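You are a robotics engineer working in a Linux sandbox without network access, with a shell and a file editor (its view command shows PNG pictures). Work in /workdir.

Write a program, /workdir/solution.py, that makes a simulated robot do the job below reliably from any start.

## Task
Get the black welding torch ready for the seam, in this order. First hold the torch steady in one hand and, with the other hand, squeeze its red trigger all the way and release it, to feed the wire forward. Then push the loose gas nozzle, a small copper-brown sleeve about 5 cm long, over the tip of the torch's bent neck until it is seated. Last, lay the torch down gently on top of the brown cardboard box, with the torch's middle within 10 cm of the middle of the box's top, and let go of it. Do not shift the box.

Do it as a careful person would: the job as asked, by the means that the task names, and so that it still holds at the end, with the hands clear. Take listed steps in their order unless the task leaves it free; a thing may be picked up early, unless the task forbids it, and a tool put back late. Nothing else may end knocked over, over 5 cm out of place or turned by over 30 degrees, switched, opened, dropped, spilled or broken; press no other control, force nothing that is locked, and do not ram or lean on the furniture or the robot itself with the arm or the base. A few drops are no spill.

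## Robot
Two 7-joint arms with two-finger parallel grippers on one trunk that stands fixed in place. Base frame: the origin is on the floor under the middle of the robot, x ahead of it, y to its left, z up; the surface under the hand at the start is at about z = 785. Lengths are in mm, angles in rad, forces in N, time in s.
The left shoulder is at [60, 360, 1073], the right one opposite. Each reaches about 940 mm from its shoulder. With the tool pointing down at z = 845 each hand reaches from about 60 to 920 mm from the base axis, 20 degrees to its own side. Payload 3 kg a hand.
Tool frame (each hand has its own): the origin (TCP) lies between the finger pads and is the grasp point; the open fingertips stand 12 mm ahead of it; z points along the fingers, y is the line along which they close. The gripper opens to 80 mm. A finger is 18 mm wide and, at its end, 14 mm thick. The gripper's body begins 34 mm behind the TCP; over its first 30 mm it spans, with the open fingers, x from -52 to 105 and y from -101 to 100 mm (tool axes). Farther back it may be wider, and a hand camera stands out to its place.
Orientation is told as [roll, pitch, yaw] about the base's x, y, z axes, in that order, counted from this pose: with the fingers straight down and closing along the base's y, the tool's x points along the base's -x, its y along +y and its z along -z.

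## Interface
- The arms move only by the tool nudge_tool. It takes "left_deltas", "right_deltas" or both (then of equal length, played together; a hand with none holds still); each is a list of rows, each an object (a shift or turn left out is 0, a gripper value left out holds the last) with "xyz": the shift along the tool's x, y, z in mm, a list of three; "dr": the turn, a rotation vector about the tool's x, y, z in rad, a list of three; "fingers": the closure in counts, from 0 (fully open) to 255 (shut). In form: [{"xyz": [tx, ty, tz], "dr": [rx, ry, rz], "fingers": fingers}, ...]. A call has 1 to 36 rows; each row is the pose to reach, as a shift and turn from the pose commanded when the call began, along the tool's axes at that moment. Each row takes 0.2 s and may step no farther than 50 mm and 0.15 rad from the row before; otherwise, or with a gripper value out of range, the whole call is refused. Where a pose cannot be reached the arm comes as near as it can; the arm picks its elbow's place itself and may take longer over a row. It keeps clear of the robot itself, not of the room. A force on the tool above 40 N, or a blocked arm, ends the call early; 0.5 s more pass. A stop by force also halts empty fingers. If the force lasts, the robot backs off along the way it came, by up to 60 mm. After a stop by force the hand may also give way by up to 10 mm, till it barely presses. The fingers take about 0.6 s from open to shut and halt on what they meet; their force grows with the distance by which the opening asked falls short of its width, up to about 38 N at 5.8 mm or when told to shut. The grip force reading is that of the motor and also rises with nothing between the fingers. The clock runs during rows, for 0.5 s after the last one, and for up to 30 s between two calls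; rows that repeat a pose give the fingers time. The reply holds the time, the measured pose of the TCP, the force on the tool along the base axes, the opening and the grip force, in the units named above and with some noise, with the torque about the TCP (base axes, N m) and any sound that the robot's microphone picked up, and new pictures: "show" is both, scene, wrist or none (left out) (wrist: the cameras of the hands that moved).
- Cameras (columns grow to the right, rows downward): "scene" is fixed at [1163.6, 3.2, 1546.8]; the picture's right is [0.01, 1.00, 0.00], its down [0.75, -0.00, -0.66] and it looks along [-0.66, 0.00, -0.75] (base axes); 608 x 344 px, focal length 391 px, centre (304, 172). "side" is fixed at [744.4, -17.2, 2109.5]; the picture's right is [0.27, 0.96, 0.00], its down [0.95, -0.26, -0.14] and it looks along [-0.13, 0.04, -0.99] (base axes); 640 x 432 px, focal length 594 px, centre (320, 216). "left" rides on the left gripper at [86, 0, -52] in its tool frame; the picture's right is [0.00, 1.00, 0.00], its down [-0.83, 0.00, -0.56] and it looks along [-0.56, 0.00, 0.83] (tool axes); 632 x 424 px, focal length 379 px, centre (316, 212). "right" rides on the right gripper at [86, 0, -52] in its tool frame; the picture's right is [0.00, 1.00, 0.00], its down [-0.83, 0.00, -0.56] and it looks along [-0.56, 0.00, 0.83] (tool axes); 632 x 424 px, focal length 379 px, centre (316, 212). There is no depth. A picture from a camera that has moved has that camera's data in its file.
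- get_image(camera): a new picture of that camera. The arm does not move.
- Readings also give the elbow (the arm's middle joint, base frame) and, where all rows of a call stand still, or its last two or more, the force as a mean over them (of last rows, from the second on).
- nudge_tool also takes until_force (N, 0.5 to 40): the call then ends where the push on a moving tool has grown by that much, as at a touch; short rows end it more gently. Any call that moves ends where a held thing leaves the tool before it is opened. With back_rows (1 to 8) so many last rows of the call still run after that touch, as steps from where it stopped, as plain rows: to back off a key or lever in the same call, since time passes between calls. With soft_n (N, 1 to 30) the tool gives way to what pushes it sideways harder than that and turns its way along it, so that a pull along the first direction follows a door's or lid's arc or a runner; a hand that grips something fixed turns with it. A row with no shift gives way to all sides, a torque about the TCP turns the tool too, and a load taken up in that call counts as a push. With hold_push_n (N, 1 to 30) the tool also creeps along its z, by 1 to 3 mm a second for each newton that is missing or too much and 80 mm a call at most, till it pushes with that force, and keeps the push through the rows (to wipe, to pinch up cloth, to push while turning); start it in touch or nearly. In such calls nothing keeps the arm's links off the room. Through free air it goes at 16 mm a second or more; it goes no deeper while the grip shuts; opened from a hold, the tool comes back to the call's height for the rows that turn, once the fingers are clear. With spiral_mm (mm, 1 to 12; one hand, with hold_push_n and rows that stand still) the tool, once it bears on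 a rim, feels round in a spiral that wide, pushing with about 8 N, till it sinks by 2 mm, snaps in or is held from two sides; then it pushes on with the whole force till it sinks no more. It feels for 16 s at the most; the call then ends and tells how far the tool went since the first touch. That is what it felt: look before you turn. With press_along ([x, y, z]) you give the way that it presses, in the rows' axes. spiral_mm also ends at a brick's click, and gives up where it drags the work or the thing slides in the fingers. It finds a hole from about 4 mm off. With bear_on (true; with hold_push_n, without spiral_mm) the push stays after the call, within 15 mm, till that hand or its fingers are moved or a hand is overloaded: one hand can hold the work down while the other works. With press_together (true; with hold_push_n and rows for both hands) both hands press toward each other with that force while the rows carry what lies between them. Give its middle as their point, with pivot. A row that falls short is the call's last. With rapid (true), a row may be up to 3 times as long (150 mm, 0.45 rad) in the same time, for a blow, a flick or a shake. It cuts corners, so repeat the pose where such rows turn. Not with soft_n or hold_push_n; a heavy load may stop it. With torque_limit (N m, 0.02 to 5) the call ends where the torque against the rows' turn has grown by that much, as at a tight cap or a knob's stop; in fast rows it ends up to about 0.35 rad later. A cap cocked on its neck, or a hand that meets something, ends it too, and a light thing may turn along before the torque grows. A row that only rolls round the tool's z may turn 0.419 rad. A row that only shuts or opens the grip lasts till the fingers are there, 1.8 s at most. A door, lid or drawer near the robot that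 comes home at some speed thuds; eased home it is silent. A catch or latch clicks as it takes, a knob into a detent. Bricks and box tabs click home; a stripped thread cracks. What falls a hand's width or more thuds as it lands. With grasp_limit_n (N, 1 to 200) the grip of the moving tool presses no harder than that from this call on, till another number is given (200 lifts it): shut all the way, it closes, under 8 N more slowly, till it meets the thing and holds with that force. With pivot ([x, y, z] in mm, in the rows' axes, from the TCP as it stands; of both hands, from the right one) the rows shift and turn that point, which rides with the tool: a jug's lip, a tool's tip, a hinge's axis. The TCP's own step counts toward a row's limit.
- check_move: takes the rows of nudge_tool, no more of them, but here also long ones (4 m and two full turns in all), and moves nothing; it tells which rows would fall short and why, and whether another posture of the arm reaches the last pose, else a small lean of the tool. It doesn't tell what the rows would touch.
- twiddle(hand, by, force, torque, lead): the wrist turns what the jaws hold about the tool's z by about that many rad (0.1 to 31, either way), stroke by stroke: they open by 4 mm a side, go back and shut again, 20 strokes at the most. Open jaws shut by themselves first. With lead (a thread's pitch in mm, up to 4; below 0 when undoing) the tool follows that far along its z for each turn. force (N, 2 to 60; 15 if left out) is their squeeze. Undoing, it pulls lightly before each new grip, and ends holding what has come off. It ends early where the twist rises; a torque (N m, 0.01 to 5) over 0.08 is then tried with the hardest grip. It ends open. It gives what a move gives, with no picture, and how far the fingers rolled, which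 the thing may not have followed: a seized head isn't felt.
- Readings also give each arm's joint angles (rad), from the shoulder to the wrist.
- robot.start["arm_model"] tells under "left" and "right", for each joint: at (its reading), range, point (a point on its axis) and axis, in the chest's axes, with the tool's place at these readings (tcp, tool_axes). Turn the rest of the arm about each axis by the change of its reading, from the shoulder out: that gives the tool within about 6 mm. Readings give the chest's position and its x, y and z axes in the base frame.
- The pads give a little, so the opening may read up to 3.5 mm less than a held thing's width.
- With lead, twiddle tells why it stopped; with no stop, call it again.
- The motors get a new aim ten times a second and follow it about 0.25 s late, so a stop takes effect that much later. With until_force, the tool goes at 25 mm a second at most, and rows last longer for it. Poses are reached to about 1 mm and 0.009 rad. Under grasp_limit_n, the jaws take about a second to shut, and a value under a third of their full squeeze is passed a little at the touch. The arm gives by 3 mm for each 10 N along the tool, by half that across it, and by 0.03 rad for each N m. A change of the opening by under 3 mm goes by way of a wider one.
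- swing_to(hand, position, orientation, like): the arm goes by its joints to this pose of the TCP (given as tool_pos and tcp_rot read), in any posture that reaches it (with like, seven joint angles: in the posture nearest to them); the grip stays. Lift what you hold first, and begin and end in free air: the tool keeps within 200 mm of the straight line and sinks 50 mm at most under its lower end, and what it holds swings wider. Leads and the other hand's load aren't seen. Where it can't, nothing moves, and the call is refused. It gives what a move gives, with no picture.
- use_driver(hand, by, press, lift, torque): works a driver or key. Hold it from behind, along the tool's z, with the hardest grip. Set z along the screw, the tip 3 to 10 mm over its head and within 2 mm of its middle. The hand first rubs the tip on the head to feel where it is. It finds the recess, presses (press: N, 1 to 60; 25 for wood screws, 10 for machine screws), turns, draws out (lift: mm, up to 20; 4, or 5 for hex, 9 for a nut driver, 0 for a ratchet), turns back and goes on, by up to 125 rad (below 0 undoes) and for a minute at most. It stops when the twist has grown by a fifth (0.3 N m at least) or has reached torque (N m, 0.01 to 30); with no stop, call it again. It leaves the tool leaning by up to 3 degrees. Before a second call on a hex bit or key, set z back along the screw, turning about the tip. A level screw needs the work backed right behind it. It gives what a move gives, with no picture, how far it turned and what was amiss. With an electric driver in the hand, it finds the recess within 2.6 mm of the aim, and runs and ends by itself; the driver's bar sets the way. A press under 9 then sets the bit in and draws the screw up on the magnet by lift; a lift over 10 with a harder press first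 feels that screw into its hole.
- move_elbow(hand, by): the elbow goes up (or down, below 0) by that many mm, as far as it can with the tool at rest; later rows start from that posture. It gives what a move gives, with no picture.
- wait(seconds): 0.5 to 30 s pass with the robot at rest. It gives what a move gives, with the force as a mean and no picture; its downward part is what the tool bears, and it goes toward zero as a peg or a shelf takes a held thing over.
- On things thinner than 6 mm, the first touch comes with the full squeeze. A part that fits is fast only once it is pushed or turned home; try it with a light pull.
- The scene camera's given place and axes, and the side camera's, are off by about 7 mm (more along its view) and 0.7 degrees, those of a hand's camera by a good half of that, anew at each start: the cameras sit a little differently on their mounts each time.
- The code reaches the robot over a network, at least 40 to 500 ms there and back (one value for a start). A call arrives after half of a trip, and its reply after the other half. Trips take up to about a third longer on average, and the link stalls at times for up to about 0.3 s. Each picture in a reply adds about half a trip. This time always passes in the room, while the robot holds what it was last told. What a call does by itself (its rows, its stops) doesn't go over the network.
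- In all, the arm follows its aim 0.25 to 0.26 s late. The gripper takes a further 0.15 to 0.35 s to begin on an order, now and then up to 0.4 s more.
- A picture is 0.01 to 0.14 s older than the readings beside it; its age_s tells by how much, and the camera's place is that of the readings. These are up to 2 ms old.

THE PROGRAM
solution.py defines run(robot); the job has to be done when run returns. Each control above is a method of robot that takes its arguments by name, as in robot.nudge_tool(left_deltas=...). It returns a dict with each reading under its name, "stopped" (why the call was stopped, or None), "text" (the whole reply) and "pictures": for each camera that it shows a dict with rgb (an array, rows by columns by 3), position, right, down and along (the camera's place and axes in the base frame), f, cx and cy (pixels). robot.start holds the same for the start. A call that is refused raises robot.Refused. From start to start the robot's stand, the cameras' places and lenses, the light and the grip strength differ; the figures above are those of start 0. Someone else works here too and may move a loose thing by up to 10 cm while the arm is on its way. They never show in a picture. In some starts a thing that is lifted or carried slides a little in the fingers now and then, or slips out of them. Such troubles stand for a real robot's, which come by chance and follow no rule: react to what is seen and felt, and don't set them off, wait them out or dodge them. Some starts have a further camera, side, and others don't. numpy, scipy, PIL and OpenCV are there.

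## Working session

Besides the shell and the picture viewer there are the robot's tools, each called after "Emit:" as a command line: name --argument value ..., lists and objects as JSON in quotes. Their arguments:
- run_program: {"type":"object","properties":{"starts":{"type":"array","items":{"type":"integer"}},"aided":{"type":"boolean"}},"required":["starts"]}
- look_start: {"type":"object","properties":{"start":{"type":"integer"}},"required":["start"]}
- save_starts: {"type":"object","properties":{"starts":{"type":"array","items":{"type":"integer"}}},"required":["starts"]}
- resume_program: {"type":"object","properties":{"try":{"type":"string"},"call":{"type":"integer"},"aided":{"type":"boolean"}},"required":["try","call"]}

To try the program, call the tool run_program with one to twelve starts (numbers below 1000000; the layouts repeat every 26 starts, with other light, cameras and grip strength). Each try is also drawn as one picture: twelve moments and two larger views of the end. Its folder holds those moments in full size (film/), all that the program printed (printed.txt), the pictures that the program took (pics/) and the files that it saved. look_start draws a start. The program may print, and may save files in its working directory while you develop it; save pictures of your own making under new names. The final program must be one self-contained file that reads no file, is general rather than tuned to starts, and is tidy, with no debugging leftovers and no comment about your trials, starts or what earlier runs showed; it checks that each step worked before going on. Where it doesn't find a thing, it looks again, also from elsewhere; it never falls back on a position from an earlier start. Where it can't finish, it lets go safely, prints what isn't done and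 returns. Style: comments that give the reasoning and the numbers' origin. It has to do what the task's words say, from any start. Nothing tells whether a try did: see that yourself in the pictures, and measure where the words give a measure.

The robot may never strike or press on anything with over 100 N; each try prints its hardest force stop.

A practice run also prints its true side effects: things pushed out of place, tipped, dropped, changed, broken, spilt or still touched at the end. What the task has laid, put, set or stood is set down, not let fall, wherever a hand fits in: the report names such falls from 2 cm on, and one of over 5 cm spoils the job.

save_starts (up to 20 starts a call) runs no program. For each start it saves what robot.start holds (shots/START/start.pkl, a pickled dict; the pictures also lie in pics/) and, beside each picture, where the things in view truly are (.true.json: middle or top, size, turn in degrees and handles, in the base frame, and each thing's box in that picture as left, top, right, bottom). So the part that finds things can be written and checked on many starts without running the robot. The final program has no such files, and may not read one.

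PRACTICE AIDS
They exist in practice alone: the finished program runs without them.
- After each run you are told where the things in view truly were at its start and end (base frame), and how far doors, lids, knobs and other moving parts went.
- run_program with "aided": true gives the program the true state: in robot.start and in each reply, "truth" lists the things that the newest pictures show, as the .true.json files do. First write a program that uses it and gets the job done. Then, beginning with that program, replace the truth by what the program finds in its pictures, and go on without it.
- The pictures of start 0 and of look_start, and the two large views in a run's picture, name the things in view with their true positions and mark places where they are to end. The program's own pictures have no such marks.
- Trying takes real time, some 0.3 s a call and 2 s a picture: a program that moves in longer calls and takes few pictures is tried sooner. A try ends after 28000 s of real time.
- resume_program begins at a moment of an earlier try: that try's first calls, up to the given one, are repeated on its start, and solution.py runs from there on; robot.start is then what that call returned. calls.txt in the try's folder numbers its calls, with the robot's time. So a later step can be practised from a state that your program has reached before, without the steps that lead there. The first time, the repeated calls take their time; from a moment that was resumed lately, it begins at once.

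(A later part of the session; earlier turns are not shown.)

```bash
cd /workdir; ls dev; wc -l dev/p*.py; cat dev/mk.sh; cat dev/hook.py; cat dev/p1_*.py
```

```text
cal.py
col.py
dv.py
e1.py
e10.py
e11.py
e12.py
e2.py
e3.py
e4.py
e5.py
e6.py
e7.py
e8.py
e9.py
ex.py
hook.py
kin.py
lib0.py
m_left.png
m_right.png
m_scene.png
meas.py
mk.sh
mont.py
mounts.pkl
old_p6_rolled.txt
p1_base.py
p2_shapes.py
p3_vision.py
p4_find.py
p5_hand.py
p6_job.py
show.py
t.py
t2.py
t3.py
tr.sh
v.png
   81 dev/p1_base.py
  125 dev/p2_shapes.py
  288 dev/p3_vision.py
  116 dev/p4_find.py
  154 dev/p5_hand.py
  468 dev/p6_job.py
 1232 total
#!/bin/bash
# usage: mk.sh [experiment file]; builds solution.py with the development hook
cd /workdir; cat dev/p[0-9]_*.py $1 dev/hook.py > solution.py; python3 -c "import ast;ast.parse(open('solution.py').read())"


# ======== development only ========
import pickle as _pk, sys as _sys, time as _time
np.set_printoptions(precision=2, suppress=True, linewidth=170)
LOG = []
_out = open('trace.txt', 'w')
def say(*a):
    print('  #', *[round(x, 2) if isinstance(x, float) else x for x in a], file=_out, flush=True)
def eul(R): return np.degrees(Rotation.from_matrix(R).as_euler('xyz')).round(1)
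def _where():
    f = _sys._getframe(2); names = []
    while f and f.f_code.co_name != 'run':
        if f.f_code.co_name not in ('move', 'go', 'play', '_play', '_look', 'look', '<listcomp>'): names.append(f.f_code.co_name)
        f = f.f_back
    return '<'.join(names[:2])
_play0, _look0 = Hand.play, Hand.look
NCALL = [0]
def _play(self, rows, **o):
    st = _play0(self, rows, **o); NCALL[0] += 1; r = self.readings
    print('%3d %5.1f %s %-22s n%-2d' % (NCALL[0], r['time_s'], self.name[0], _where(), len(rows)), self.pose.p.round(1), np.degrees(self.reading('tcp_rot')).round().astype(int), 'F', self.reading('force'), 'T', self.reading('ft_torque'), 'w', self.width, self.reading('grip_force'), 'pic' if 'show' in o else '', st or '',
        {k: x for k, x in r.items() if 'sound' in k and x} or '', [l for l in r['text'].split('\n') if 'sound' in l or 'heard' in l or 'spiral' in l or 'short' in l] or '', file=_out, flush=True)
    return st
def _look(self, *a, **k):
    v = _look0(self, *a, **k)
    LOG.append(dict(tag='%d %s' % (NCALL[0], _where()), cam=self.name, pic=v.picture, mount=self.mount, last={k: x for k, x in self.readings.items() if k != 'pictures'}))
    for t in self.readings.get('truth', []):
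        if t['name'] == 'torch trigger' and 'measure' in _where(): say('      truth w', t['axis'], 'pivot', t['pivot'], 'now', t['now'])
    return v
Hand.play, Hand.look = _play, _look
_run0 = run
def run(robot):
    try: _run0(robot)
    finally: _pk.dump(LOG, open('log.pkl', 'wb'))
"""Feed the wire of a welding torch, push its gas nozzle on and lay it on the carton.

Lengths are in mm, angles in rad, forces in N.  A pose is a pair (place, axes); the
axes are the columns of a 3 x 3 matrix, in the robot's base frame.
"""
from collections import namedtuple

import cv2
import numpy as np
from scipy.ndimage import maximum_filter
from scipy.optimize import least_squares
from scipy.spatial.distance import cdist
from scipy.spatial.transform import Rotation

# ----------------------------------------------------------------------------- geometry

X, Y, Z = np.eye(3)
DOWN = np.diag([-1.0, 1.0, -1.0])  # the tool's axes at roll = pitch = yaw = 0


class Trouble(Exception):
    """A step did not work; the text says what was seen or felt."""


def unit(v):
    v = np.asarray(v, float)
    return v / np.maximum(np.linalg.norm(v, axis=-1, keepdims=True), 1e-9)


def turn(vector):
    """The matrix (or matrices) of a rotation vector."""
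    return Rotation.from_rotvec(np.asarray(vector, float)).as_matrix()


def turn_of(matrix):
    return Rotation.from_matrix(matrix).as_rotvec()


def axes(z, x):
    """Right-handed axes with this z, and with x as near to the given one as can be."""
    z = unit(z)
    x = unit(x - z * np.dot(x, z))
    return np.column_stack([x, np.cross(z, x), z])


def heading(v):
    return np.arctan2(v[1], v[0])


def level(angle):
    """The level direction with this heading."""
    return np.array([np.cos(angle), np.sin(angle), 0.0])


def wrap(angle):
    return (angle + np.pi) % (2 * np.pi) - np.pi


class Pose(namedtuple("Pose", "p R")):
    def at(self, local):
        """Points given in this frame, in the base frame."""
        return self.p + np.asarray(local, float) @ self.R.T

    def local(self, points):
        return (np.asarray(points, float) - self.p) @ self.R

    def __mul__(self, other):
        return Pose(self.at(other.p), self.R @ other.R)

    def inverse(self):
        return Pose(-self.p @ self.R, self.R.T)

    def shifted(self, by):
        return Pose(self.p + by, self.R)

    def turned(self, vector, about):
        """This pose after a turn (base axes) about a point."""
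        Q = turn(vector)
        return Pose(about + Q @ (self.p - about), Q @ self.R)
```

```bash
cd /workdir; cat dev/p2_*.py dev/p3_*.py
```

```text
# ------------------------------------------------------------------- the things' shapes

DARK, WARM, RED, PLAIN = range(4)  # how a part looks; PLAIN: told by its outline alone
RIM_ANGLES = np.radians([0, 40, -40, 90, -90, 140, -140, 180])  # from the camera's side


class Shape:
    """A thing as a chain of round slices, for drawing its outline from any side.

    parts: (look, function of s giving the centre line, [(s, radius), ...], spacing).
    rims:  (centre, axis, radius, face) of sharp circular edges; face is +1 or -1 where
           the whole circle shows from that end of the axis, +2 or -2 where it shows
           from there only, as a hole's does, and 0 for a mere seam.
    """

    def __init__(self, parts, rims):
        rows = []
        for look, line, profile, spacing in parts:
            s_at, r_at = np.transpose(profile)
            count = max(2, round((s_at[-1] - s_at[0]) / spacing))
            for s in s_at[0] + (np.arange(count) + 0.5) / count * (s_at[-1] - s_at[0]):
                slope = np.interp(s + 0.5, s_at, r_at) - np.interp(s - 0.5, s_at, r_at)
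                along = unit(line(s + 0.1) - line(s - 0.1))
                rows.append([*line(s), *along, np.interp(s, s_at, r_at), slope, look])
        rows = np.array(rows)
        self.centre, self.along = rows[:, :3], rows[:, 3:6]
        self.radius, self.slope, self.look = rows[:, 6], rows[:, 7], rows[:, 8].astype(int)
        rims = np.array([np.hstack(rim) for rim in rims], float).reshape(-1, 8)
        self.rims = rims[:, :3], rims[:, 3:6], rims[:, 6], rims[:, 7]
        # A thick black part merges with its own shadow, so its outline counts less.
        trust = np.where((self.look == DARK) & (self.radius > 10), 0.15, 1.0)
        self.trust = np.concatenate([trust, trust, np.ones(len(RIM_ANGLES) * len(rims))])

    def outline(self, eye):
        """Edge points, their directions and whether they show, all in the thing's frame.

        eye holds one place of the camera (in that frame) for each pose to be tried.
        The two sides of all slices come first, then the rims.
        """
        ray = self.centre - eye[:, None]
        ray -= self.along * np.sum(ray * self.along, -1, keepdims=True)
        gap = np.linalg.norm(ray, axis=-1, keepdims=True)
        ray /= gap + 1e-9
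        side = np.cross(self.along, ray)
        radius, slope = self.radius[:, None], self.slope[:, None]
        # From close by, the line of sight grazes a slice a little short of its middle.
        short = np.minimum(radius / (gap + 1e-9), 0.95)
        points, runs, shows = [], [], []
        for sign in (1, -1):
            out = sign * side * np.sqrt(1 - short ** 2) - ray * short
            points.append(self.centre + radius * out)
            runs.append(self.along + slope * out)
            shows.append(gap[..., 0] > 1.3 * self.radius)
        centre, axis, radius, face = self.rims
        back = eye[:, None] - centre
        ahead = np.sum(back * axis, -1)
        near = unit(back - axis * ahead[..., None])
        side = np.cross(axis, near)
        for angle in RIM_ANGLES:
            points.append(centre + radius[:, None] * (near * np.cos(angle) + side * np.sin(angle)))
            runs.append(side * np.cos(angle) - near * np.sin(angle))
            facing = ahead * np.sign(face) > 0.3 * np.linalg.norm(back, axis=-1)
            shows.append(facing | (abs(face) < 2) & (abs(angle) < 1))
        return np.concatenate(points, 1), np.concatenate(runs, 1), np.concatenate(shows, 1)


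# The torch's frame: x runs along the handle toward the neck, from the front screw; y is
# the side of the trigger, to which the neck also bends.  The sizes were measured in
# top views of the torch, taken with a calibrated hand camera.
HANDLE_RADIUS = 17.5
BEND, BEND_RADIUS = np.radians(50), 36.0
KNEE = np.array([125.4, 0.0, 0.0])  # where the handle's axis and the tip's axis meet
TIP_AXIS = np.array([np.cos(BEND), np.sin(BEND), 0.0])
COLLAR_BACK, COLLAR, HOLDER_END, TIP_END = 38.2, 44.2, 72.5, 97.6  # along the tip's axis


def handle_line(s):
    return s * X


def tip_line(s):
    return KNEE + s * TIP_AXIS


def bend_line(s):
    start = KNEE - BEND_RADIUS * np.tan(BEND / 2) * X
    return start + BEND_RADIUS * (np.sin(s / BEND_RADIUS) * X + (1 - np.cos(s / BEND_RADIUS)) * Y)


def make_torch(first_part=0, first_rim=0):
    lead_in = BEND_RADIUS * np.tan(BEND / 2)
    handle = [(-138, 13), (-125, 19), (-102, 17.2), (-36, 16.8), (-12, 18.6), (21, 17.3), (29, 11)]
    return Shape(
        [(DARK, handle_line, [(-182, 8.5), (-140, 12.5)], 10),
         (DARK, handle_line, handle, 7),
         (RED, lambda s: s * X + 25.3 * Y, [(-44, 4.4), (5, 4.4)], 6),
         (WARM, handle_line, [(30, 10), (39, 10)], 4),
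         (WARM, handle_line, [(42, 6.5), (KNEE[0] - lead_in, 6.5)], 5),
         (WARM, bend_line, [(0, 6.5), (BEND * BEND_RADIUS, 6.5)], 4),
         (WARM, tip_line, [(lead_in, 6.5), (COLLAR_BACK - 2, 6.5)], 4),
         (DARK, tip_line, [(COLLAR_BACK + 1, 8.8), (COLLAR - 1, 8.8)], 2),
         (WARM, tip_line, [(COLLAR + 3, 5.05), (HOLDER_END - 1, 5.05)], 3),
         (WARM, tip_line, [(HOLDER_END + 2, 2.4), (TIP_END - 1, 2.4)], 3)][first_part:],
        [(29 * X, X, 10, 0), (40 * X, X, 10, 0),
         (tip_line(COLLAR_BACK), TIP_AXIS, 8.8, 0), (tip_line(COLLAR), TIP_AXIS, 8.8, 0),
         (tip_line(HOLDER_END), TIP_AXIS, 5.05, 0), (tip_line(TIP_END), TIP_AXIS, 2.4, 0)][first_rim:])


TORCH, TIP = make_torch(), make_torch(first_part=5, first_rim=2)

# The nozzle's frame: z runs from its narrow end to its mouth, the wide end, which goes
# onto the torch first and on which it stands.  Measured like the torch.
NOZZLE_LENGTH, NOZZLE_RADIUS = 53.0, 9.0
NOZZLE_MIDDLE = NOZZLE_LENGTH / 2 * Z
NOZZLE = Shape(
    [(WARM, lambda s: s * Z, [(1, 7.3), (18, NOZZLE_RADIUS), (NOZZLE_LENGTH - 1, NOZZLE_RADIUS)], 2.5)],
    [(0 * Z, Z, 7.2, -1), (0 * Z, Z, 5.6, -2), (NOZZLE_LENGTH * Z, Z, NOZZLE_RADIUS, 1)])



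# The carton's frame lies in the middle of its top, whose four edges are all that is drawn.
CARTON_HALF, CARTON_HEIGHT = 100.0, 70.0
CARTON = Shape(
    [(PLAIN, lambda s, out=out: CARTON_HALF * out + s * np.cross(Z, out), [(-90, 0), (90, 0)], 12)
     for out in (X, Y, -X, -Y)], [])
# ----------------------------------------------------------------------------- pictures

def ramp(value, low, high):
    return np.clip((value - low) / (high - low), 0, 1)


class View:
    """A picture with its camera.  mount is the correction of the camera's given pose."""

    def __init__(self, picture, mount=np.zeros(6), hidden=()):
        self.picture = picture
        u, _, vt = np.linalg.svd(np.column_stack([picture[k] for k in ("right", "down", "along")]))
        self.given = Pose(np.array(picture["position"], float), u @ vt)
        self.f = picture["f"]
        self.middle = np.array([picture["cx"], picture["cy"]]) - 0.5
        self.height, self.width = picture["rgb"].shape[:2]
        self.set_mount(mount)
        # Logarithms make contrasts independent of the exposure, and taking off the
        # picture's median removes the colour cast.
        self.log = np.log(picture["rgb"].astype(np.float32) + 8)
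        self.log -= np.median(self.log[::4, ::4].reshape(-1, 3), 0)
        self.clear = np.ones((self.height, self.width), np.uint8)
        for corners in hidden:
            pixels, depth = self.project(corners)
            if depth.min() > 5:
                cv2.fillConvexPoly(self.clear, cv2.convexHull(pixels.round().astype(np.int32)), 0)
        self.cache = {}

    def set_mount(self, mount):
        self.camera = self.given * Pose(mount[:3], turn(mount[3:6]))

    def project(self, points):
        seen = self.camera.local(points)
        return self.middle + self.f * seen[..., :2] / np.maximum(seen[..., 2:], 1), seen[..., 2]

    def on_level(self, pixels, z):
        """Where the lines of sight through these pixels meet the level z."""
        rays = np.column_stack([(pixels - self.middle) / self.f, np.ones(len(pixels))]) @ self.camera.R.T
        return self.camera.p + rays * ((z - self.camera.p[2]) / rays[:, 2:])

    def shows(self, pixels, depth):
        u, v = pixels[..., 0], pixels[..., 1]
        inside = (depth > 15) & (u > 2) & (u < self.width - 3) & (v > 2) & (v < self.height - 3)
        return inside & (self.pick(self.clear, pixels) > 0)

    def pick(self, image, pixels):
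        u = np.clip(pixels[..., 0] + 0.5, 0, self.width - 1).astype(np.int32)
        v = np.clip(pixels[..., 1] + 0.5, 0, self.height - 1).astype(np.int32)
        return image[v, u]

    def channels(self, blur):
        """Brightness, red over green and green over blue."""
        red, green, blue = cv2.split(cv2.GaussianBlur(self.log, (0, 0), blur))
        return (red + green + blue) / 3, red - green, green - blue

    def contrast(self):
        """Three channels for finding edges; colour differences are small, so count more."""
        if "contrast" not in self.cache:
            bright, (_, red, yellow) = self.channels(0.7)[0], self.channels(1.2)
            self.cache["contrast"] = cv2.merge([bright, 2 * red, 2 * yellow])
        return self.cache["contrast"]

    def cues(self, blur=0):
        """Edge direction (as a doubled angle, 2 channels) and how DARK, WARM and RED it is."""
        if 0 not in self.cache:
            du, dv = (cv2.Sobel(self.contrast(), cv2.CV_32F, *d, scale=1 / 8) for d in ((1, 0), (0, 1)))
            a, b = (du * du - dv * dv).sum(2), 2 * (du * dv).sum(2)
            # Steps of over about 4 % a pixel count alike; the table's stains stay below.
            strength = np.hypot(a, b) + 0.04 ** 2
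            bright, red, yellow = self.channels(1.0)
            dark = ramp(-bright, 0.1, 0.4) * (1 - ramp(red, 0.1, 0.2))
            warm = ramp(red + yellow, 0.05, 0.22)
            self.cache[0] = np.dstack([a / strength, b / strength, dark, warm, ramp(red, 0.15, 0.32)])
        if blur not in self.cache:
            soft = np.dstack([cv2.GaussianBlur(c, (0, 0), blur) for c in np.moveaxis(self.cache[0], 2, 0)])
            soft[..., :2] *= np.hypot(1, blur / 1.5)  # gives a line back the height it lost
            self.cache[blur] = soft
        return self.cache[blur]


class Map:
    """A grid of square cells on a level plane; rows run along x, columns along y."""

    def __init__(self, middle, half, cell):
        self.corner, self.cell = np.asarray(middle, float)[:2] - half, cell
        self.size = int(2 * half / cell)

    def to_pixels(self, view, z):
        """The homography from (column, row) to the view's pixels."""
        lens = np.array([[view.f, 0, view.middle[0]], [0, view.f, view.middle[1]], [0, 0, 1]])
        origin = np.append(self.corner, z) - view.camera.p
        return lens @ view.camera.R.T @ np.column_stack([self.cell * Y, self.cell * X, origin])

    def draw(self, view, image, z):
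        """The image laid on the level z, and the cells that the view shows."""
        H, size = self.to_pixels(view, z), (self.size, self.size)
        flags = cv2.INTER_LINEAR | cv2.WARP_INVERSE_MAP
        rows, columns = np.ogrid[:self.size, :self.size]
        seen = cv2.warpPerspective(view.clear.astype(np.float32), H, size, flags=flags) > 0.99
        seen &= H[2, 0] * columns + H[2, 1] * rows + H[2, 2] > 0
        return cv2.warpPerspective(image, H, size, flags=flags, borderMode=cv2.BORDER_REPLICATE), seen

    def place(self, row, column):
        return self.corner + self.cell * np.stack([row, column], -1)


def peaks(score, spacing, count):
    """Rows and columns of the highest local maxima."""
    rows, columns = np.nonzero((score == maximum_filter(score, spacing)) & (score > 0))
    order = np.argsort(-score[rows, columns])[:count]
    return zip(rows[order], columns[order])


def match_stains(first, second, grid, z):
    """Pixel pairs that show the same patch of the table's stains in two views."""
    layers = []
    for view in (first, second):
        image, seen = grid.draw(view, view.log.mean(2), z)
        image = cv2.GaussianBlur(image, (0, 0), 1) - cv2.GaussianBlur(image, (0, 0), 5)
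        layers.append((image, seen))
    (a, seen_a), (b, seen_b) = layers
    half, reach = 14, 16  # in cells: the patch, and how far a camera's error may move it
    size = 2 * (half + reach) + 1
    usable = cv2.erode((seen_a & seen_b).astype(np.uint8), np.ones((size, size), np.uint8), borderValue=0)
    pairs = []
    for row, column in np.argwhere(usable[::20, ::20]) * 20:
        patch = a[row - half:row + half + 1, column - half:column + half + 1]
        field = b[row - half - reach:row + half + reach + 1, column - half - reach:column + half + reach + 1]
        fit = cv2.matchTemplate(field, patch, cv2.TM_CCOEFF_NORMED)
        _, best, _, (i, j) = cv2.minMaxLoc(fit)
        if best < 0.7 or not (0 < i < 2 * reach and 0 < j < 2 * reach):
            continue
        n = fit[j - 1:j + 2, i - 1:i + 2].astype(float)
        cross = (n[2, 2] + n[0, 0] - n[0, 2] - n[2, 0]) / 4
        bend = -np.array([[n[1, 0] + n[1, 2] - 2 * best, cross], [cross, n[0, 1] + n[2, 1] - 2 * best]])
        if np.linalg.eigvalsh(bend)[0] < 0.02:  # a straight edge fixes only one direction
            continue
        fine = np.linalg.solve(bend, [(n[1, 2] - n[1, 0]) / 2, (n[2, 1] - n[0, 1]) / 2])
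        pairs.append([[column, row], [column + i - reach + fine[0], row + j - reach + fine[1]]])
    if not pairs:
        return np.zeros((0, 2)), np.zeros((0, 2))
    pairs = np.array(pairs, float)
    return [cv2.perspectiveTransform(pairs[None, :, k], grid.to_pixels(view, z))[0]
            for k, view in enumerate((first, second))]


def calibrate(views, middle, table):
    """A hand camera's true seat on its mount, and the table's height.

    The seat is off by some 4 mm, far too much for the nozzle.  But the table's stains
    must fall on the same spots from whichever side the hand looks at them, and that
    fixes it to a few tenths of a mm.  Returns (mount, table, the spots that agree).
    """
    grid = Map(middle, 280, 0.8)
    x = np.zeros(7)
    spread = np.array([6, 6, 6, 0.01, 0.01, 0.01, 3])
    for _ in range(2):
        matches = [(a, b, *match_stains(a, b, grid, table + x[6]))
                   for k, a in enumerate(views) for b in views[:k]]

        def misses(x):
            for view in views:
                view.set_mount(x[:6])
            return np.concatenate([(a.on_level(p, table + x[6]) - b.on_level(q, table + x[6]))[:, :2]
                                   for a, b, p, q in matches])

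        for scale in (2.0, 0.3):  # things that stand on the table give false matches
            x = least_squares(lambda x: np.append(misses(x), 0.3 * x / spread), x,
                              x_scale=spread, loss="cauchy", f_scale=scale).x
        agreeing = np.linalg.norm(misses(x), axis=1) < 0.5
    spots = np.concatenate([a.on_level(p, table + x[6]) for a, _, p, _ in matches])
    return x[:6], table + x[6], spots[agreeing]


# ---------------------------------------------------------- fitting a shape to pictures

def project_outline(shape, view, p, R):
    """The outline in a view for many poses: pixels, unit normals, and whether they show."""
    points, runs, shows = shape.outline(np.einsum("ni,nij->nj", view.camera.p - p, R))
    to_base = R.transpose(0, 2, 1)
    pixels, depth = view.project(p[:, None] + points @ to_base)
    run = view.project(p[:, None] + (points + 0.5 * runs) @ to_base)[0] - pixels
    return points, pixels, unit(run[..., ::-1] * [1, -1]), shows & view.shows(pixels, depth)


def likeness(shape, views, p, R, slack):
    """How well each pose fits the views, from 0 to about 1, forgiving slack mm of error.

    Half of it comes from edges that run along the outline, half from each slice having
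    its part's colour.  What a view doesn't show counts as middling.
    """
    total, count = 0.0, len(shape.radius)
    looks = np.minimum(shape.look, RED)
    weight = np.where(shape.look == RED, 2.0, 1.0) * (shape.look != PLAIN)
    for view in views:
        _, pixels, normal, shows = project_outline(shape, view, p, R)
        centres, depth = view.project(p[:, None] + shape.centre @ R.transpose(0, 2, 1))
        distance = np.median(depth.clip(40))
        blur = 2.0 ** np.clip(np.round(np.log2(slack * view.f / distance)), 0, 5)
        cues = view.cues(blur)
        cue = view.pick(cues, pixels)
        nu, nv = normal[..., 0], normal[..., 1]
        edge = np.clip(cue[..., 0] * (nu * nu - nv * nv) + cue[..., 1] * 2 * nu * nv, -0.3, 1)
        edge = np.where(shows, edge, 0.3)
        colour = np.take_along_axis(view.pick(cues, centres), 2 + looks[None, :, None], 2)[..., 0]
        colour = np.where(view.shows(centres, depth), colour, 0.4)
        total += 0.5 * edge[:, :2 * count].mean(1) + 0.5 * colour @ weight / max(weight.sum(), 1)
    return total / len(views)


def vary(pose, pivot, steps):
    """Poses for rows of steps: shifts and turns about a pivot, all in the thing's frame."""
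    R = pose.R @ turn(steps[:, 3:])
    return pose.at(pivot + steps[:, :3]) - R @ pivot, R


def search(shape, views, guess, pivot, spread, slacks, tries=1500):
    """The best-fitting pose within about the spread (3 shifts, 3 turns) of a guess."""
    random = np.random.default_rng(0)
    spread = np.asarray(spread, float)
    reach = np.sqrt(np.mean(np.cross(np.eye(3)[:, None], shape.centre - pivot) ** 2, 1).sum(1))
    steps = random.normal(size=(tries, 6)) * spread
    steps[0] = 0
    for slack in slacks:
        stride = np.minimum(spread, slack * np.append(np.ones(3), 1 / (reach + 1)))
        for scale in (1.5, 0.7):
            score = likeness(shape, views, *vary(guess, pivot, steps), slack)
            score -= 0.004 * np.sum((steps / spread) ** 2, 1)
            best = steps[np.argsort(-score)[:8]]
            steps = np.repeat(best, 30, 0)
            steps += random.normal(size=steps.shape) * stride * scale * (np.arange(240) % 30 > 0)[:, None]
    p, R = vary(guess, pivot, best[:1])
    return Pose(p[0], R[0])


def find_edges(view, pixels, normal, reach):
    """How far along each normal the nearest clear edge lies (pixels), and its strength."""
    offsets = np.arange(-reach - 1, reach + 1.01, 0.5)
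    profile = 0
    for aside in (-1.5, 0, 1.5):
        line = (pixels + aside * normal[:, ::-1] * [1, -1])[:, None] + offsets[:, None] * normal[:, None]
        profile = profile + cv2.remap(view.contrast(), line.astype(np.float32), None, cv2.INTER_LINEAR,
                                      borderMode=cv2.BORDER_REPLICATE) / 3
    step = np.linalg.norm(profile[:, 2:] - profile[:, :-2], axis=2)
    before, here, after = step[:, :-2], step[:, 1:-1], step[:, 2:]
    offsets = offsets[2:-2]
    merit = np.sqrt(here) * ((here >= before) & (here > after)) * np.exp(-(offsets / reach) ** 2)
    at = np.arange(len(pixels)), merit.argmax(1)
    fine = 0.25 * (after[at] - before[at]) / np.maximum(2 * here[at] - before[at] - after[at], 1e-6)
    return offsets[at[1]] + fine, np.where(merit[at] > 0, here[at], 0)


def refine(shape, views, pose, pivot, spread, guess=None):
    """Moves the outline onto the edges, to a fraction of a pixel.

    The spread ties what the views leave open to the guess.  Returns the pose and the
    share of the visible outline that lies within a pixel of an edge.
    """
    guess = guess or pose
    spread = np.asarray(spread, float)
    nudges = np.diag([0.1, 0.1, 0.1, 0.001, 0.001, 0.001])
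    for reach in (6, 5, 4, 3, 3, 2.5, 2.5):
        p, R = vary(pose, pivot, nudges)
        slopes, misses, weights = [], [], []
        for view in views:
            points, pixels, normal, shows = (a[0] for a in project_outline(shape, view, pose.p[None], pose.R[None]))
            if shows.any():
                points, pixels, normal = points[shows], pixels[shows], normal[shows]
                miss, strength = find_edges(view, pixels, normal, reach)
                moved = view.project(p[:, None] + points @ R.transpose(0, 2, 1))[0] - pixels
                slopes.append(np.sum(moved * normal, -1).T / nudges.diagonal())
                misses.append(miss)
                weights.append(ramp(strength, 0.012, 0.06) * shape.trust[shows])
        if not misses:
            return pose, 0.0
        slopes, misses, weights = map(np.concatenate, (slopes, misses, weights))
        off = np.append(guess.local(pose.at(pivot)) - pivot, turn_of(guess.R.T @ pose.R))
        step = np.zeros(6)
        for _ in range(4):
            # Neighbouring edge points err alike, so together they count as a quarter.
            w = 0.25 * weights / (1 + ((misses - slopes @ step) / (0.35 * reach)) ** 2) ** 2
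            step = np.linalg.solve(slopes.T * w @ slopes + np.diag(spread ** -2),
                                   slopes.T @ (w * misses) - off / spread ** 2)
        p, R = vary(pose, pivot, step[None])
        pose = Pose(p[0], R[0])
    return pose, float(np.mean((abs(misses - slopes @ step) < 1) & (weights > 0.03)))
```

```bash
cd /workdir; cat dev/p4_*.py dev/p5_*.py
```

```text
# ------------------------------------------------------------------------ finding things

TRIGGER = np.array([-19.0, 25.3, 0.0])  # its middle, in the torch's frame
TORCH_AXIS_HEIGHT = 19.0                # over what it lies on
BENCH = (np.array([700.0, 0.0]), 520)   # the middle and half the side of all that is searched


def best_of(shape, views, poses, slack, count):
    p, R = (np.array(column) for column in zip(*poses))
    return [poses[k] for k in np.argsort(-likeness(shape, views, p, R, slack))[:count]]


def rate(shape, views, pose):
    return float(likeness(shape, views, pose.p[None], pose.R[None], 1)[0])


def find_torch(views, ground):
    """The torch lying on a level: every red spot is tried as its trigger, in all headings."""
    poses = []
    for view in views:
        red = view.cues(2)[..., 4] * view.clear
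        spots = np.array([(u, v) for v, u in peaks(red - 0.2, 25, 5)], float).reshape(-1, 2)
        for spot in view.on_level(spots, ground + TORCH_AXIS_HEIGHT):
            for yaw in np.radians(np.arange(0, 360, 8)):
                for roll in (0, np.pi):
                    R = turn(yaw * Z) @ turn(roll * X)
                    poses += [Pose(spot - R @ (TRIGGER + slide * X), R) for slide in (-15, 0, 15)]
    if not poses:
        return None, 0.0
    fits = [fit_lying_torch(views, pose) for pose in best_of(TORCH, views, poses, 8, 3)]
    return max(fits, key=lambda fit: fit[1])


def fit_lying_torch(views, guess):
    pose = search(TORCH, views, guess, np.zeros(3), [10, 10, 2, 0.2, 0.04, 0.08], (8, 4, 2), 600)
    pose, _ = refine(TORCH, views, pose, np.zeros(3), [5, 5, 1.5, 0.15, 0.02, 0.1], guess)
    return pose, rate(TORCH, views, pose)


def find_carton(views, table):
    """The carton's top: the one large patch that is yellowish from all sides."""
    grid, top = Map(*BENCH, 4), table + CARTON_HEIGHT
    total, count = 0.0, 1e-3
    for view in views:
        yellow, seen = grid.draw(view, ramp(view.channels(2)[2], 0.06, 0.16), top)
        total, count = total + yellow * seen, count + seen
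    side = int(2 * CARTON_HALF / grid.cell)
    share = cv2.blur(np.float32(total / count), (side, side), borderType=cv2.BORDER_CONSTANT)
    guess = Pose(np.append(grid.place(*np.unravel_index(share.argmax(), share.shape)), top), np.eye(3))
    pose = search(CARTON, views, guess, np.zeros(3), [20, 20, 0.5, 0.002, 0.002, 0.4], (8, 4, 2))
    pose, on_edges = refine(CARTON, views, pose, np.zeros(3), [5, 5, 2, 0.005, 0.005, 0.1])
    return pose, min(on_edges, float(share.max()))


def find_standing_nozzle(views, table):
    """From above the nozzle is a black hole in a bright ring, 53 mm over the table."""
    grid, top = Map(*BENCH, 1), table + NOZZLE_LENGTH
    poses = []
    for view in views:
        bright, seen = grid.draw(view, view.channels(0.5)[0], top)
        ring = cv2.dilate(bright, np.ones((3, 3), np.uint8))
        rim = np.min([np.roll(ring, np.round(6.5 * np.array([np.cos(a), np.sin(a)])).astype(int), (0, 1))
                      for a in np.radians(np.arange(0, 360, 45))], 0)
        depth = (rim - cv2.dilate(bright, np.ones((4, 4), np.uint8))) * seen
        poses += [Pose(np.append(grid.place(*at), top), DOWN) for at in peaks(depth - 0.15, 15, 4)]
    if not poses:
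        return None, 0.0
    fits = []
    for guess in best_of(NOZZLE, views, poses, 1, 3):
        pose, on_edges = refine(NOZZLE, views, guess, np.zeros(3), [3, 3, 1, 0.005, 0.005, 0.005])
        fits.append((pose, on_edges))
    return max(fits, key=lambda fit: fit[1])


def lying_nozzle(middle, yaw):
    R = axes(level(yaw), Z)
    return Pose(middle - R @ NOZZLE_MIDDLE, R)


def find_lying_nozzle(views, table, torch):
    """On its side the nozzle is a short bar, yellower than what lies all around it.

    Its highlights run along it like false outlines, so the colour has to place it first.
    """
    grid, height = Map(*BENCH, 2), table + NOZZLE_RADIUS
    layers = []
    for view in views:
        _, red, yellow = view.channels(1.0)
        layers.append(grid.draw(view, np.minimum(yellow - 0.6 * red, 0.12), height))  # rust and copper are redder
    tint, seen = np.mean([layer[0] for layer in layers], 0), np.all([layer[1] for layer in layers], 0)
    rows, columns = np.mgrid[-18:19, -18:19] * grid.cell
    yaws, scores = np.radians(np.arange(0, 180, 7.5)), []
    for yaw in yaws:
        along, across = rows * np.cos(yaw) + columns * np.sin(yaw), columns * np.cos(yaw) - rows * np.sin(yaw)
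        patches = [ramp(long - abs(along - a), -1, 1) * ramp(wide - abs(across - b), -1, 1)
                   for a, b, long, wide in ((0, 0, 26, 8.5), (0, 13, 24, 3), (0, -13, 24, 3), (31, 0, 3, 7), (-31, 0, 3, 7))]
        inside, *around = (cv2.filter2D(tint, -1, patch / patch.sum()) for patch in patches)
        scores.append(inside - np.sort(around, 0)[2:].mean(0))  # something may lie against one side
    seen = cv2.erode(seen.astype(np.uint8), np.ones((25, 25), np.uint8))
    neck, fits = torch.at(TORCH.centre)[:, :2], [(None, 0.0)]
    for at in peaks((np.max(scores, 0) - 0.012) * seen, 15, 4):
        spot = grid.place(*at)
        if np.linalg.norm(neck - spot, axis=1).min() > 7:
            yaw = yaws[np.argmax([score[at] for score in scores])]
            fits.append(fit_lying_nozzle(views, lying_nozzle(np.append(spot, height), yaw)))
    return max(fits, key=lambda fit: fit[1])


def fit_lying_nozzle(views, guess):
    """From several starts, and both ways round, since the ends differ by only 3.5 mm in width."""
    starts = [guess.turned((half_turn + yaw) * Z, guess.at(NOZZLE_MIDDLE)).shifted(aside * guess.R[:, 1])
              for half_turn in (0, np.pi) for yaw, aside in ((0, 0), (0.06, 0), (-0.06, 0), (0, 1.5), (0, -1.5))]
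    return max((refine(NOZZLE, views, start, NOZZLE_MIDDLE, [1, 3, 3, 0.1, 0.01, 0.001]) for start in starts),
               key=lambda fit: fit[1])


# ----------------------------------------------------------------------------- the hands

CAMERA_AT = np.array([86.4, 0.0, -51.8])      # a hand's camera, in its tool frame
CAMERA_ALONG = np.array([-0.563, 0.0, 0.827])
OPEN, SHUT = 0, 255


def box_points(low, high):
    lines = [np.linspace(a, b, 2 + int((b - a) / 12)) for a, b in zip(low, high)]
    return np.stack(np.meshgrid(*lines), -1).reshape(-1, 3)


# The hand without its fingers, in the tool frame: the gripper's body, the lug opposite
# the camera, the camera and the wrist.  The task gives the extents, pictures the rest.
HAND_BODY = np.vstack([
    box_points([-26, -101, -100], [26, 101, -34]),
    box_points([-52, -17, -72], [-22, 17, -34]),
    CAMERA_AT + box_points([-16, -18, -22], [16, 18, 4]) @ axes(CAMERA_ALONG, X).T,
    [55 * level(angle) - back * Z for back in range(110, 250, 20) for angle in np.radians(range(0, 360, 15))]])


def finger_corners(width):
    """The corners of the two fingers, which thicken toward the body, with 2 mm to spare."""
    return np.array([[[x, side * (width / 2 + y), z] for x in (-11, 11)
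                      for y, z in ((-2, 14), (16, 14), (-2, -34), (32, -34))] for side in (1, -1)])


def finger_points(width):
    one = box_points([-9, width / 2, -34], [9, width / 2 + 14, 12])
    return np.vstack([one, one * [1, -1, 1]])


def closure(width):
    """The fingers' counts for an opening; 80 mm are 255 counts."""
    return int(np.clip(round(255 * (1 - width / 80)), OPEN, SHUT))


def tool_axes(yaw, pitch=0.0, roll=0.0):
    """A positive pitch raises the camera's side of the hand."""
    return turn(yaw * Z) @ turn(pitch * Y) @ turn(roll * X) @ DOWN


def yaw_and_lean(R):
    """Splits tool axes into a turn about the vertical and a lean in the turned frame."""
    _, _, z, w = Rotation.from_matrix(R @ DOWN).as_quat()
    yaw = 2 * np.arctan2(z, w)
    return yaw, turn_of(turn(-yaw * Z) @ R @ DOWN)


def aim_camera(target, distance, R):
    """The tool's pose that has the target in the middle of the hand camera's picture."""
    return Pose(np.asarray(target, float) - R @ (CAMERA_AT + distance * CAMERA_ALONG), R)


class Hand:
    """One arm with its gripper and camera.  Both hands share the dict of latest readings."""

    def __init__(self, robot, readings, name, side, least_yaw):
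        self.robot, self.readings, self.name, self.side = robot, readings, name, side
        self.least_yaw = least_yaw  # the wrist's range: from here on for one full turn
        self.yaw = wrap(yaw_and_lean(self.pose.R)[0])
        self.park = Pose(np.array([540.0, 400.0 * side, 1050.0]), DOWN)
        self.mount = np.zeros(6)
        self.taken_at = None  # the tool's pose where it took what it holds

    def reading(self, what):
        return self.readings[f"{self.name}_{what}"]

    @property
    def pose(self):
        R = Rotation.from_euler("xyz", self.reading("tcp_rot")).as_matrix() @ DOWN
        return Pose(np.array(self.reading("tool_pos"), float), R)

    @property
    def width(self):
        return self.reading("gripper_width")

    def play(self, rows, **options):
        """One call of nudge_tool.  Returns why it stopped early, or None."""
        reply = self.robot.nudge_tool(**{f"{self.name}_deltas": rows}, **options)
        self.readings.update(reply)
        self.yaw += wrap(yaw_and_lean(self.pose.R)[0] - self.yaw)
        return reply["stopped"]

    def way(self, goal):
        """The pose at each share of the way to a goal, and the angle turned on it.

        Yaw and lean change evenly, each by itself, so that a level gripper stays level,
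        and a large yaw goes the way round that the wrist allows.
        """
        start = self.pose
        (_, lean), (goal_yaw, goal_lean) = yaw_and_lean(start.R), yaw_and_lean(goal.R)
        yaw, by = self.yaw, wrap(goal_yaw - self.yaw)
        if abs(by) > 0.6:
            by = self.least_yaw + (goal_yaw - self.least_yaw) % (2 * np.pi) - yaw

        def pose_at(share):
            R = turn((yaw + share * by) * Z) @ turn(lean + share * (goal_lean - lean)) @ DOWN
            return Pose(start.p + share * (goal.p - start.p), R)

        turns = [turn_of(pose_at(share).R.T @ pose_at(share + 0.1).R) for share in (0, 0.45, 0.9)]
        return pose_at, 10 * np.linalg.norm(turns, axis=1).max()

    def move(self, goal, step=40, swing=0.12, fingers=None, **options):
        """Goes straight to a pose, step mm and swing rad a row.  Returns why it stopped, or None."""
        pose_at, angle = self.way(goal)
        length = max(np.linalg.norm(goal.p - self.pose.p) / step, angle / swing, 0.1)
        legs = int(np.ceil(length / 24))  # no call then turns by as much as half a turn
        count = int(np.ceil(length / legs)) + (length > 1)
        strides = np.minimum(np.minimum(np.arange(count) + 1, count - np.arange(count)), 2)  # soft at both ends
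        shares = np.append(np.cumsum(strides) / strides.sum(), 1)
        for leg in range(legs):
            ways = [pose_at(leg / legs).inverse() * pose_at((leg + share) / legs) for share in shares]
            rows = [{"xyz": way.p.tolist(), "dr": turn_of(way.R).tolist()} for way in ways]
            if fingers is not None:
                rows = [dict(row, fingers=fingers) for row in rows]
            stopped = self.play(rows, **options)
            if stopped or self.gap(pose_at((leg + 1) / legs)) > 25:
                return stopped
        return None

    def gap(self, goal):
        """How far the tool is from a pose; a turn counts by its way at 100 mm."""
        way = self.pose.inverse() * goal
        return np.linalg.norm(way.p) + 100 * np.linalg.norm(turn_of(way.R))

    def go(self, goal, within=15.0, **options):
        """Like move, but it must arrive.  Long moves end 1 to 3 mm off; short ones mend that."""
        for _ in range(3):
            stopped = self.move(goal, **options)
            if stopped:
                raise Trouble(stopped)
            if self.gap(goal) < within:
                return
        if self.gap(goal) > max(within, 5):
            raise Trouble(f"the {self.name} hand does not reach {goal.p.round()}")

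    def grip(self, fingers):
        self.play([{"fingers": fingers}] * 2)
        return self.width

    def force(self):
        """The force on the tool at rest, as a mean."""
        self.play([{}] * 4)
        return np.array(self.reading("mean force"), float)

    def look(self, pose=None, **options):
        """A picture with the arm at rest, so that its age of up to 0.14 s does no harm."""
        if pose is not None:
            self.go(pose, **options)
        self.play([{}] * 2, show="wrist")
        return View(self.readings["pictures"][self.name], self.mount, self.pose.at(finger_corners(self.width)))
```

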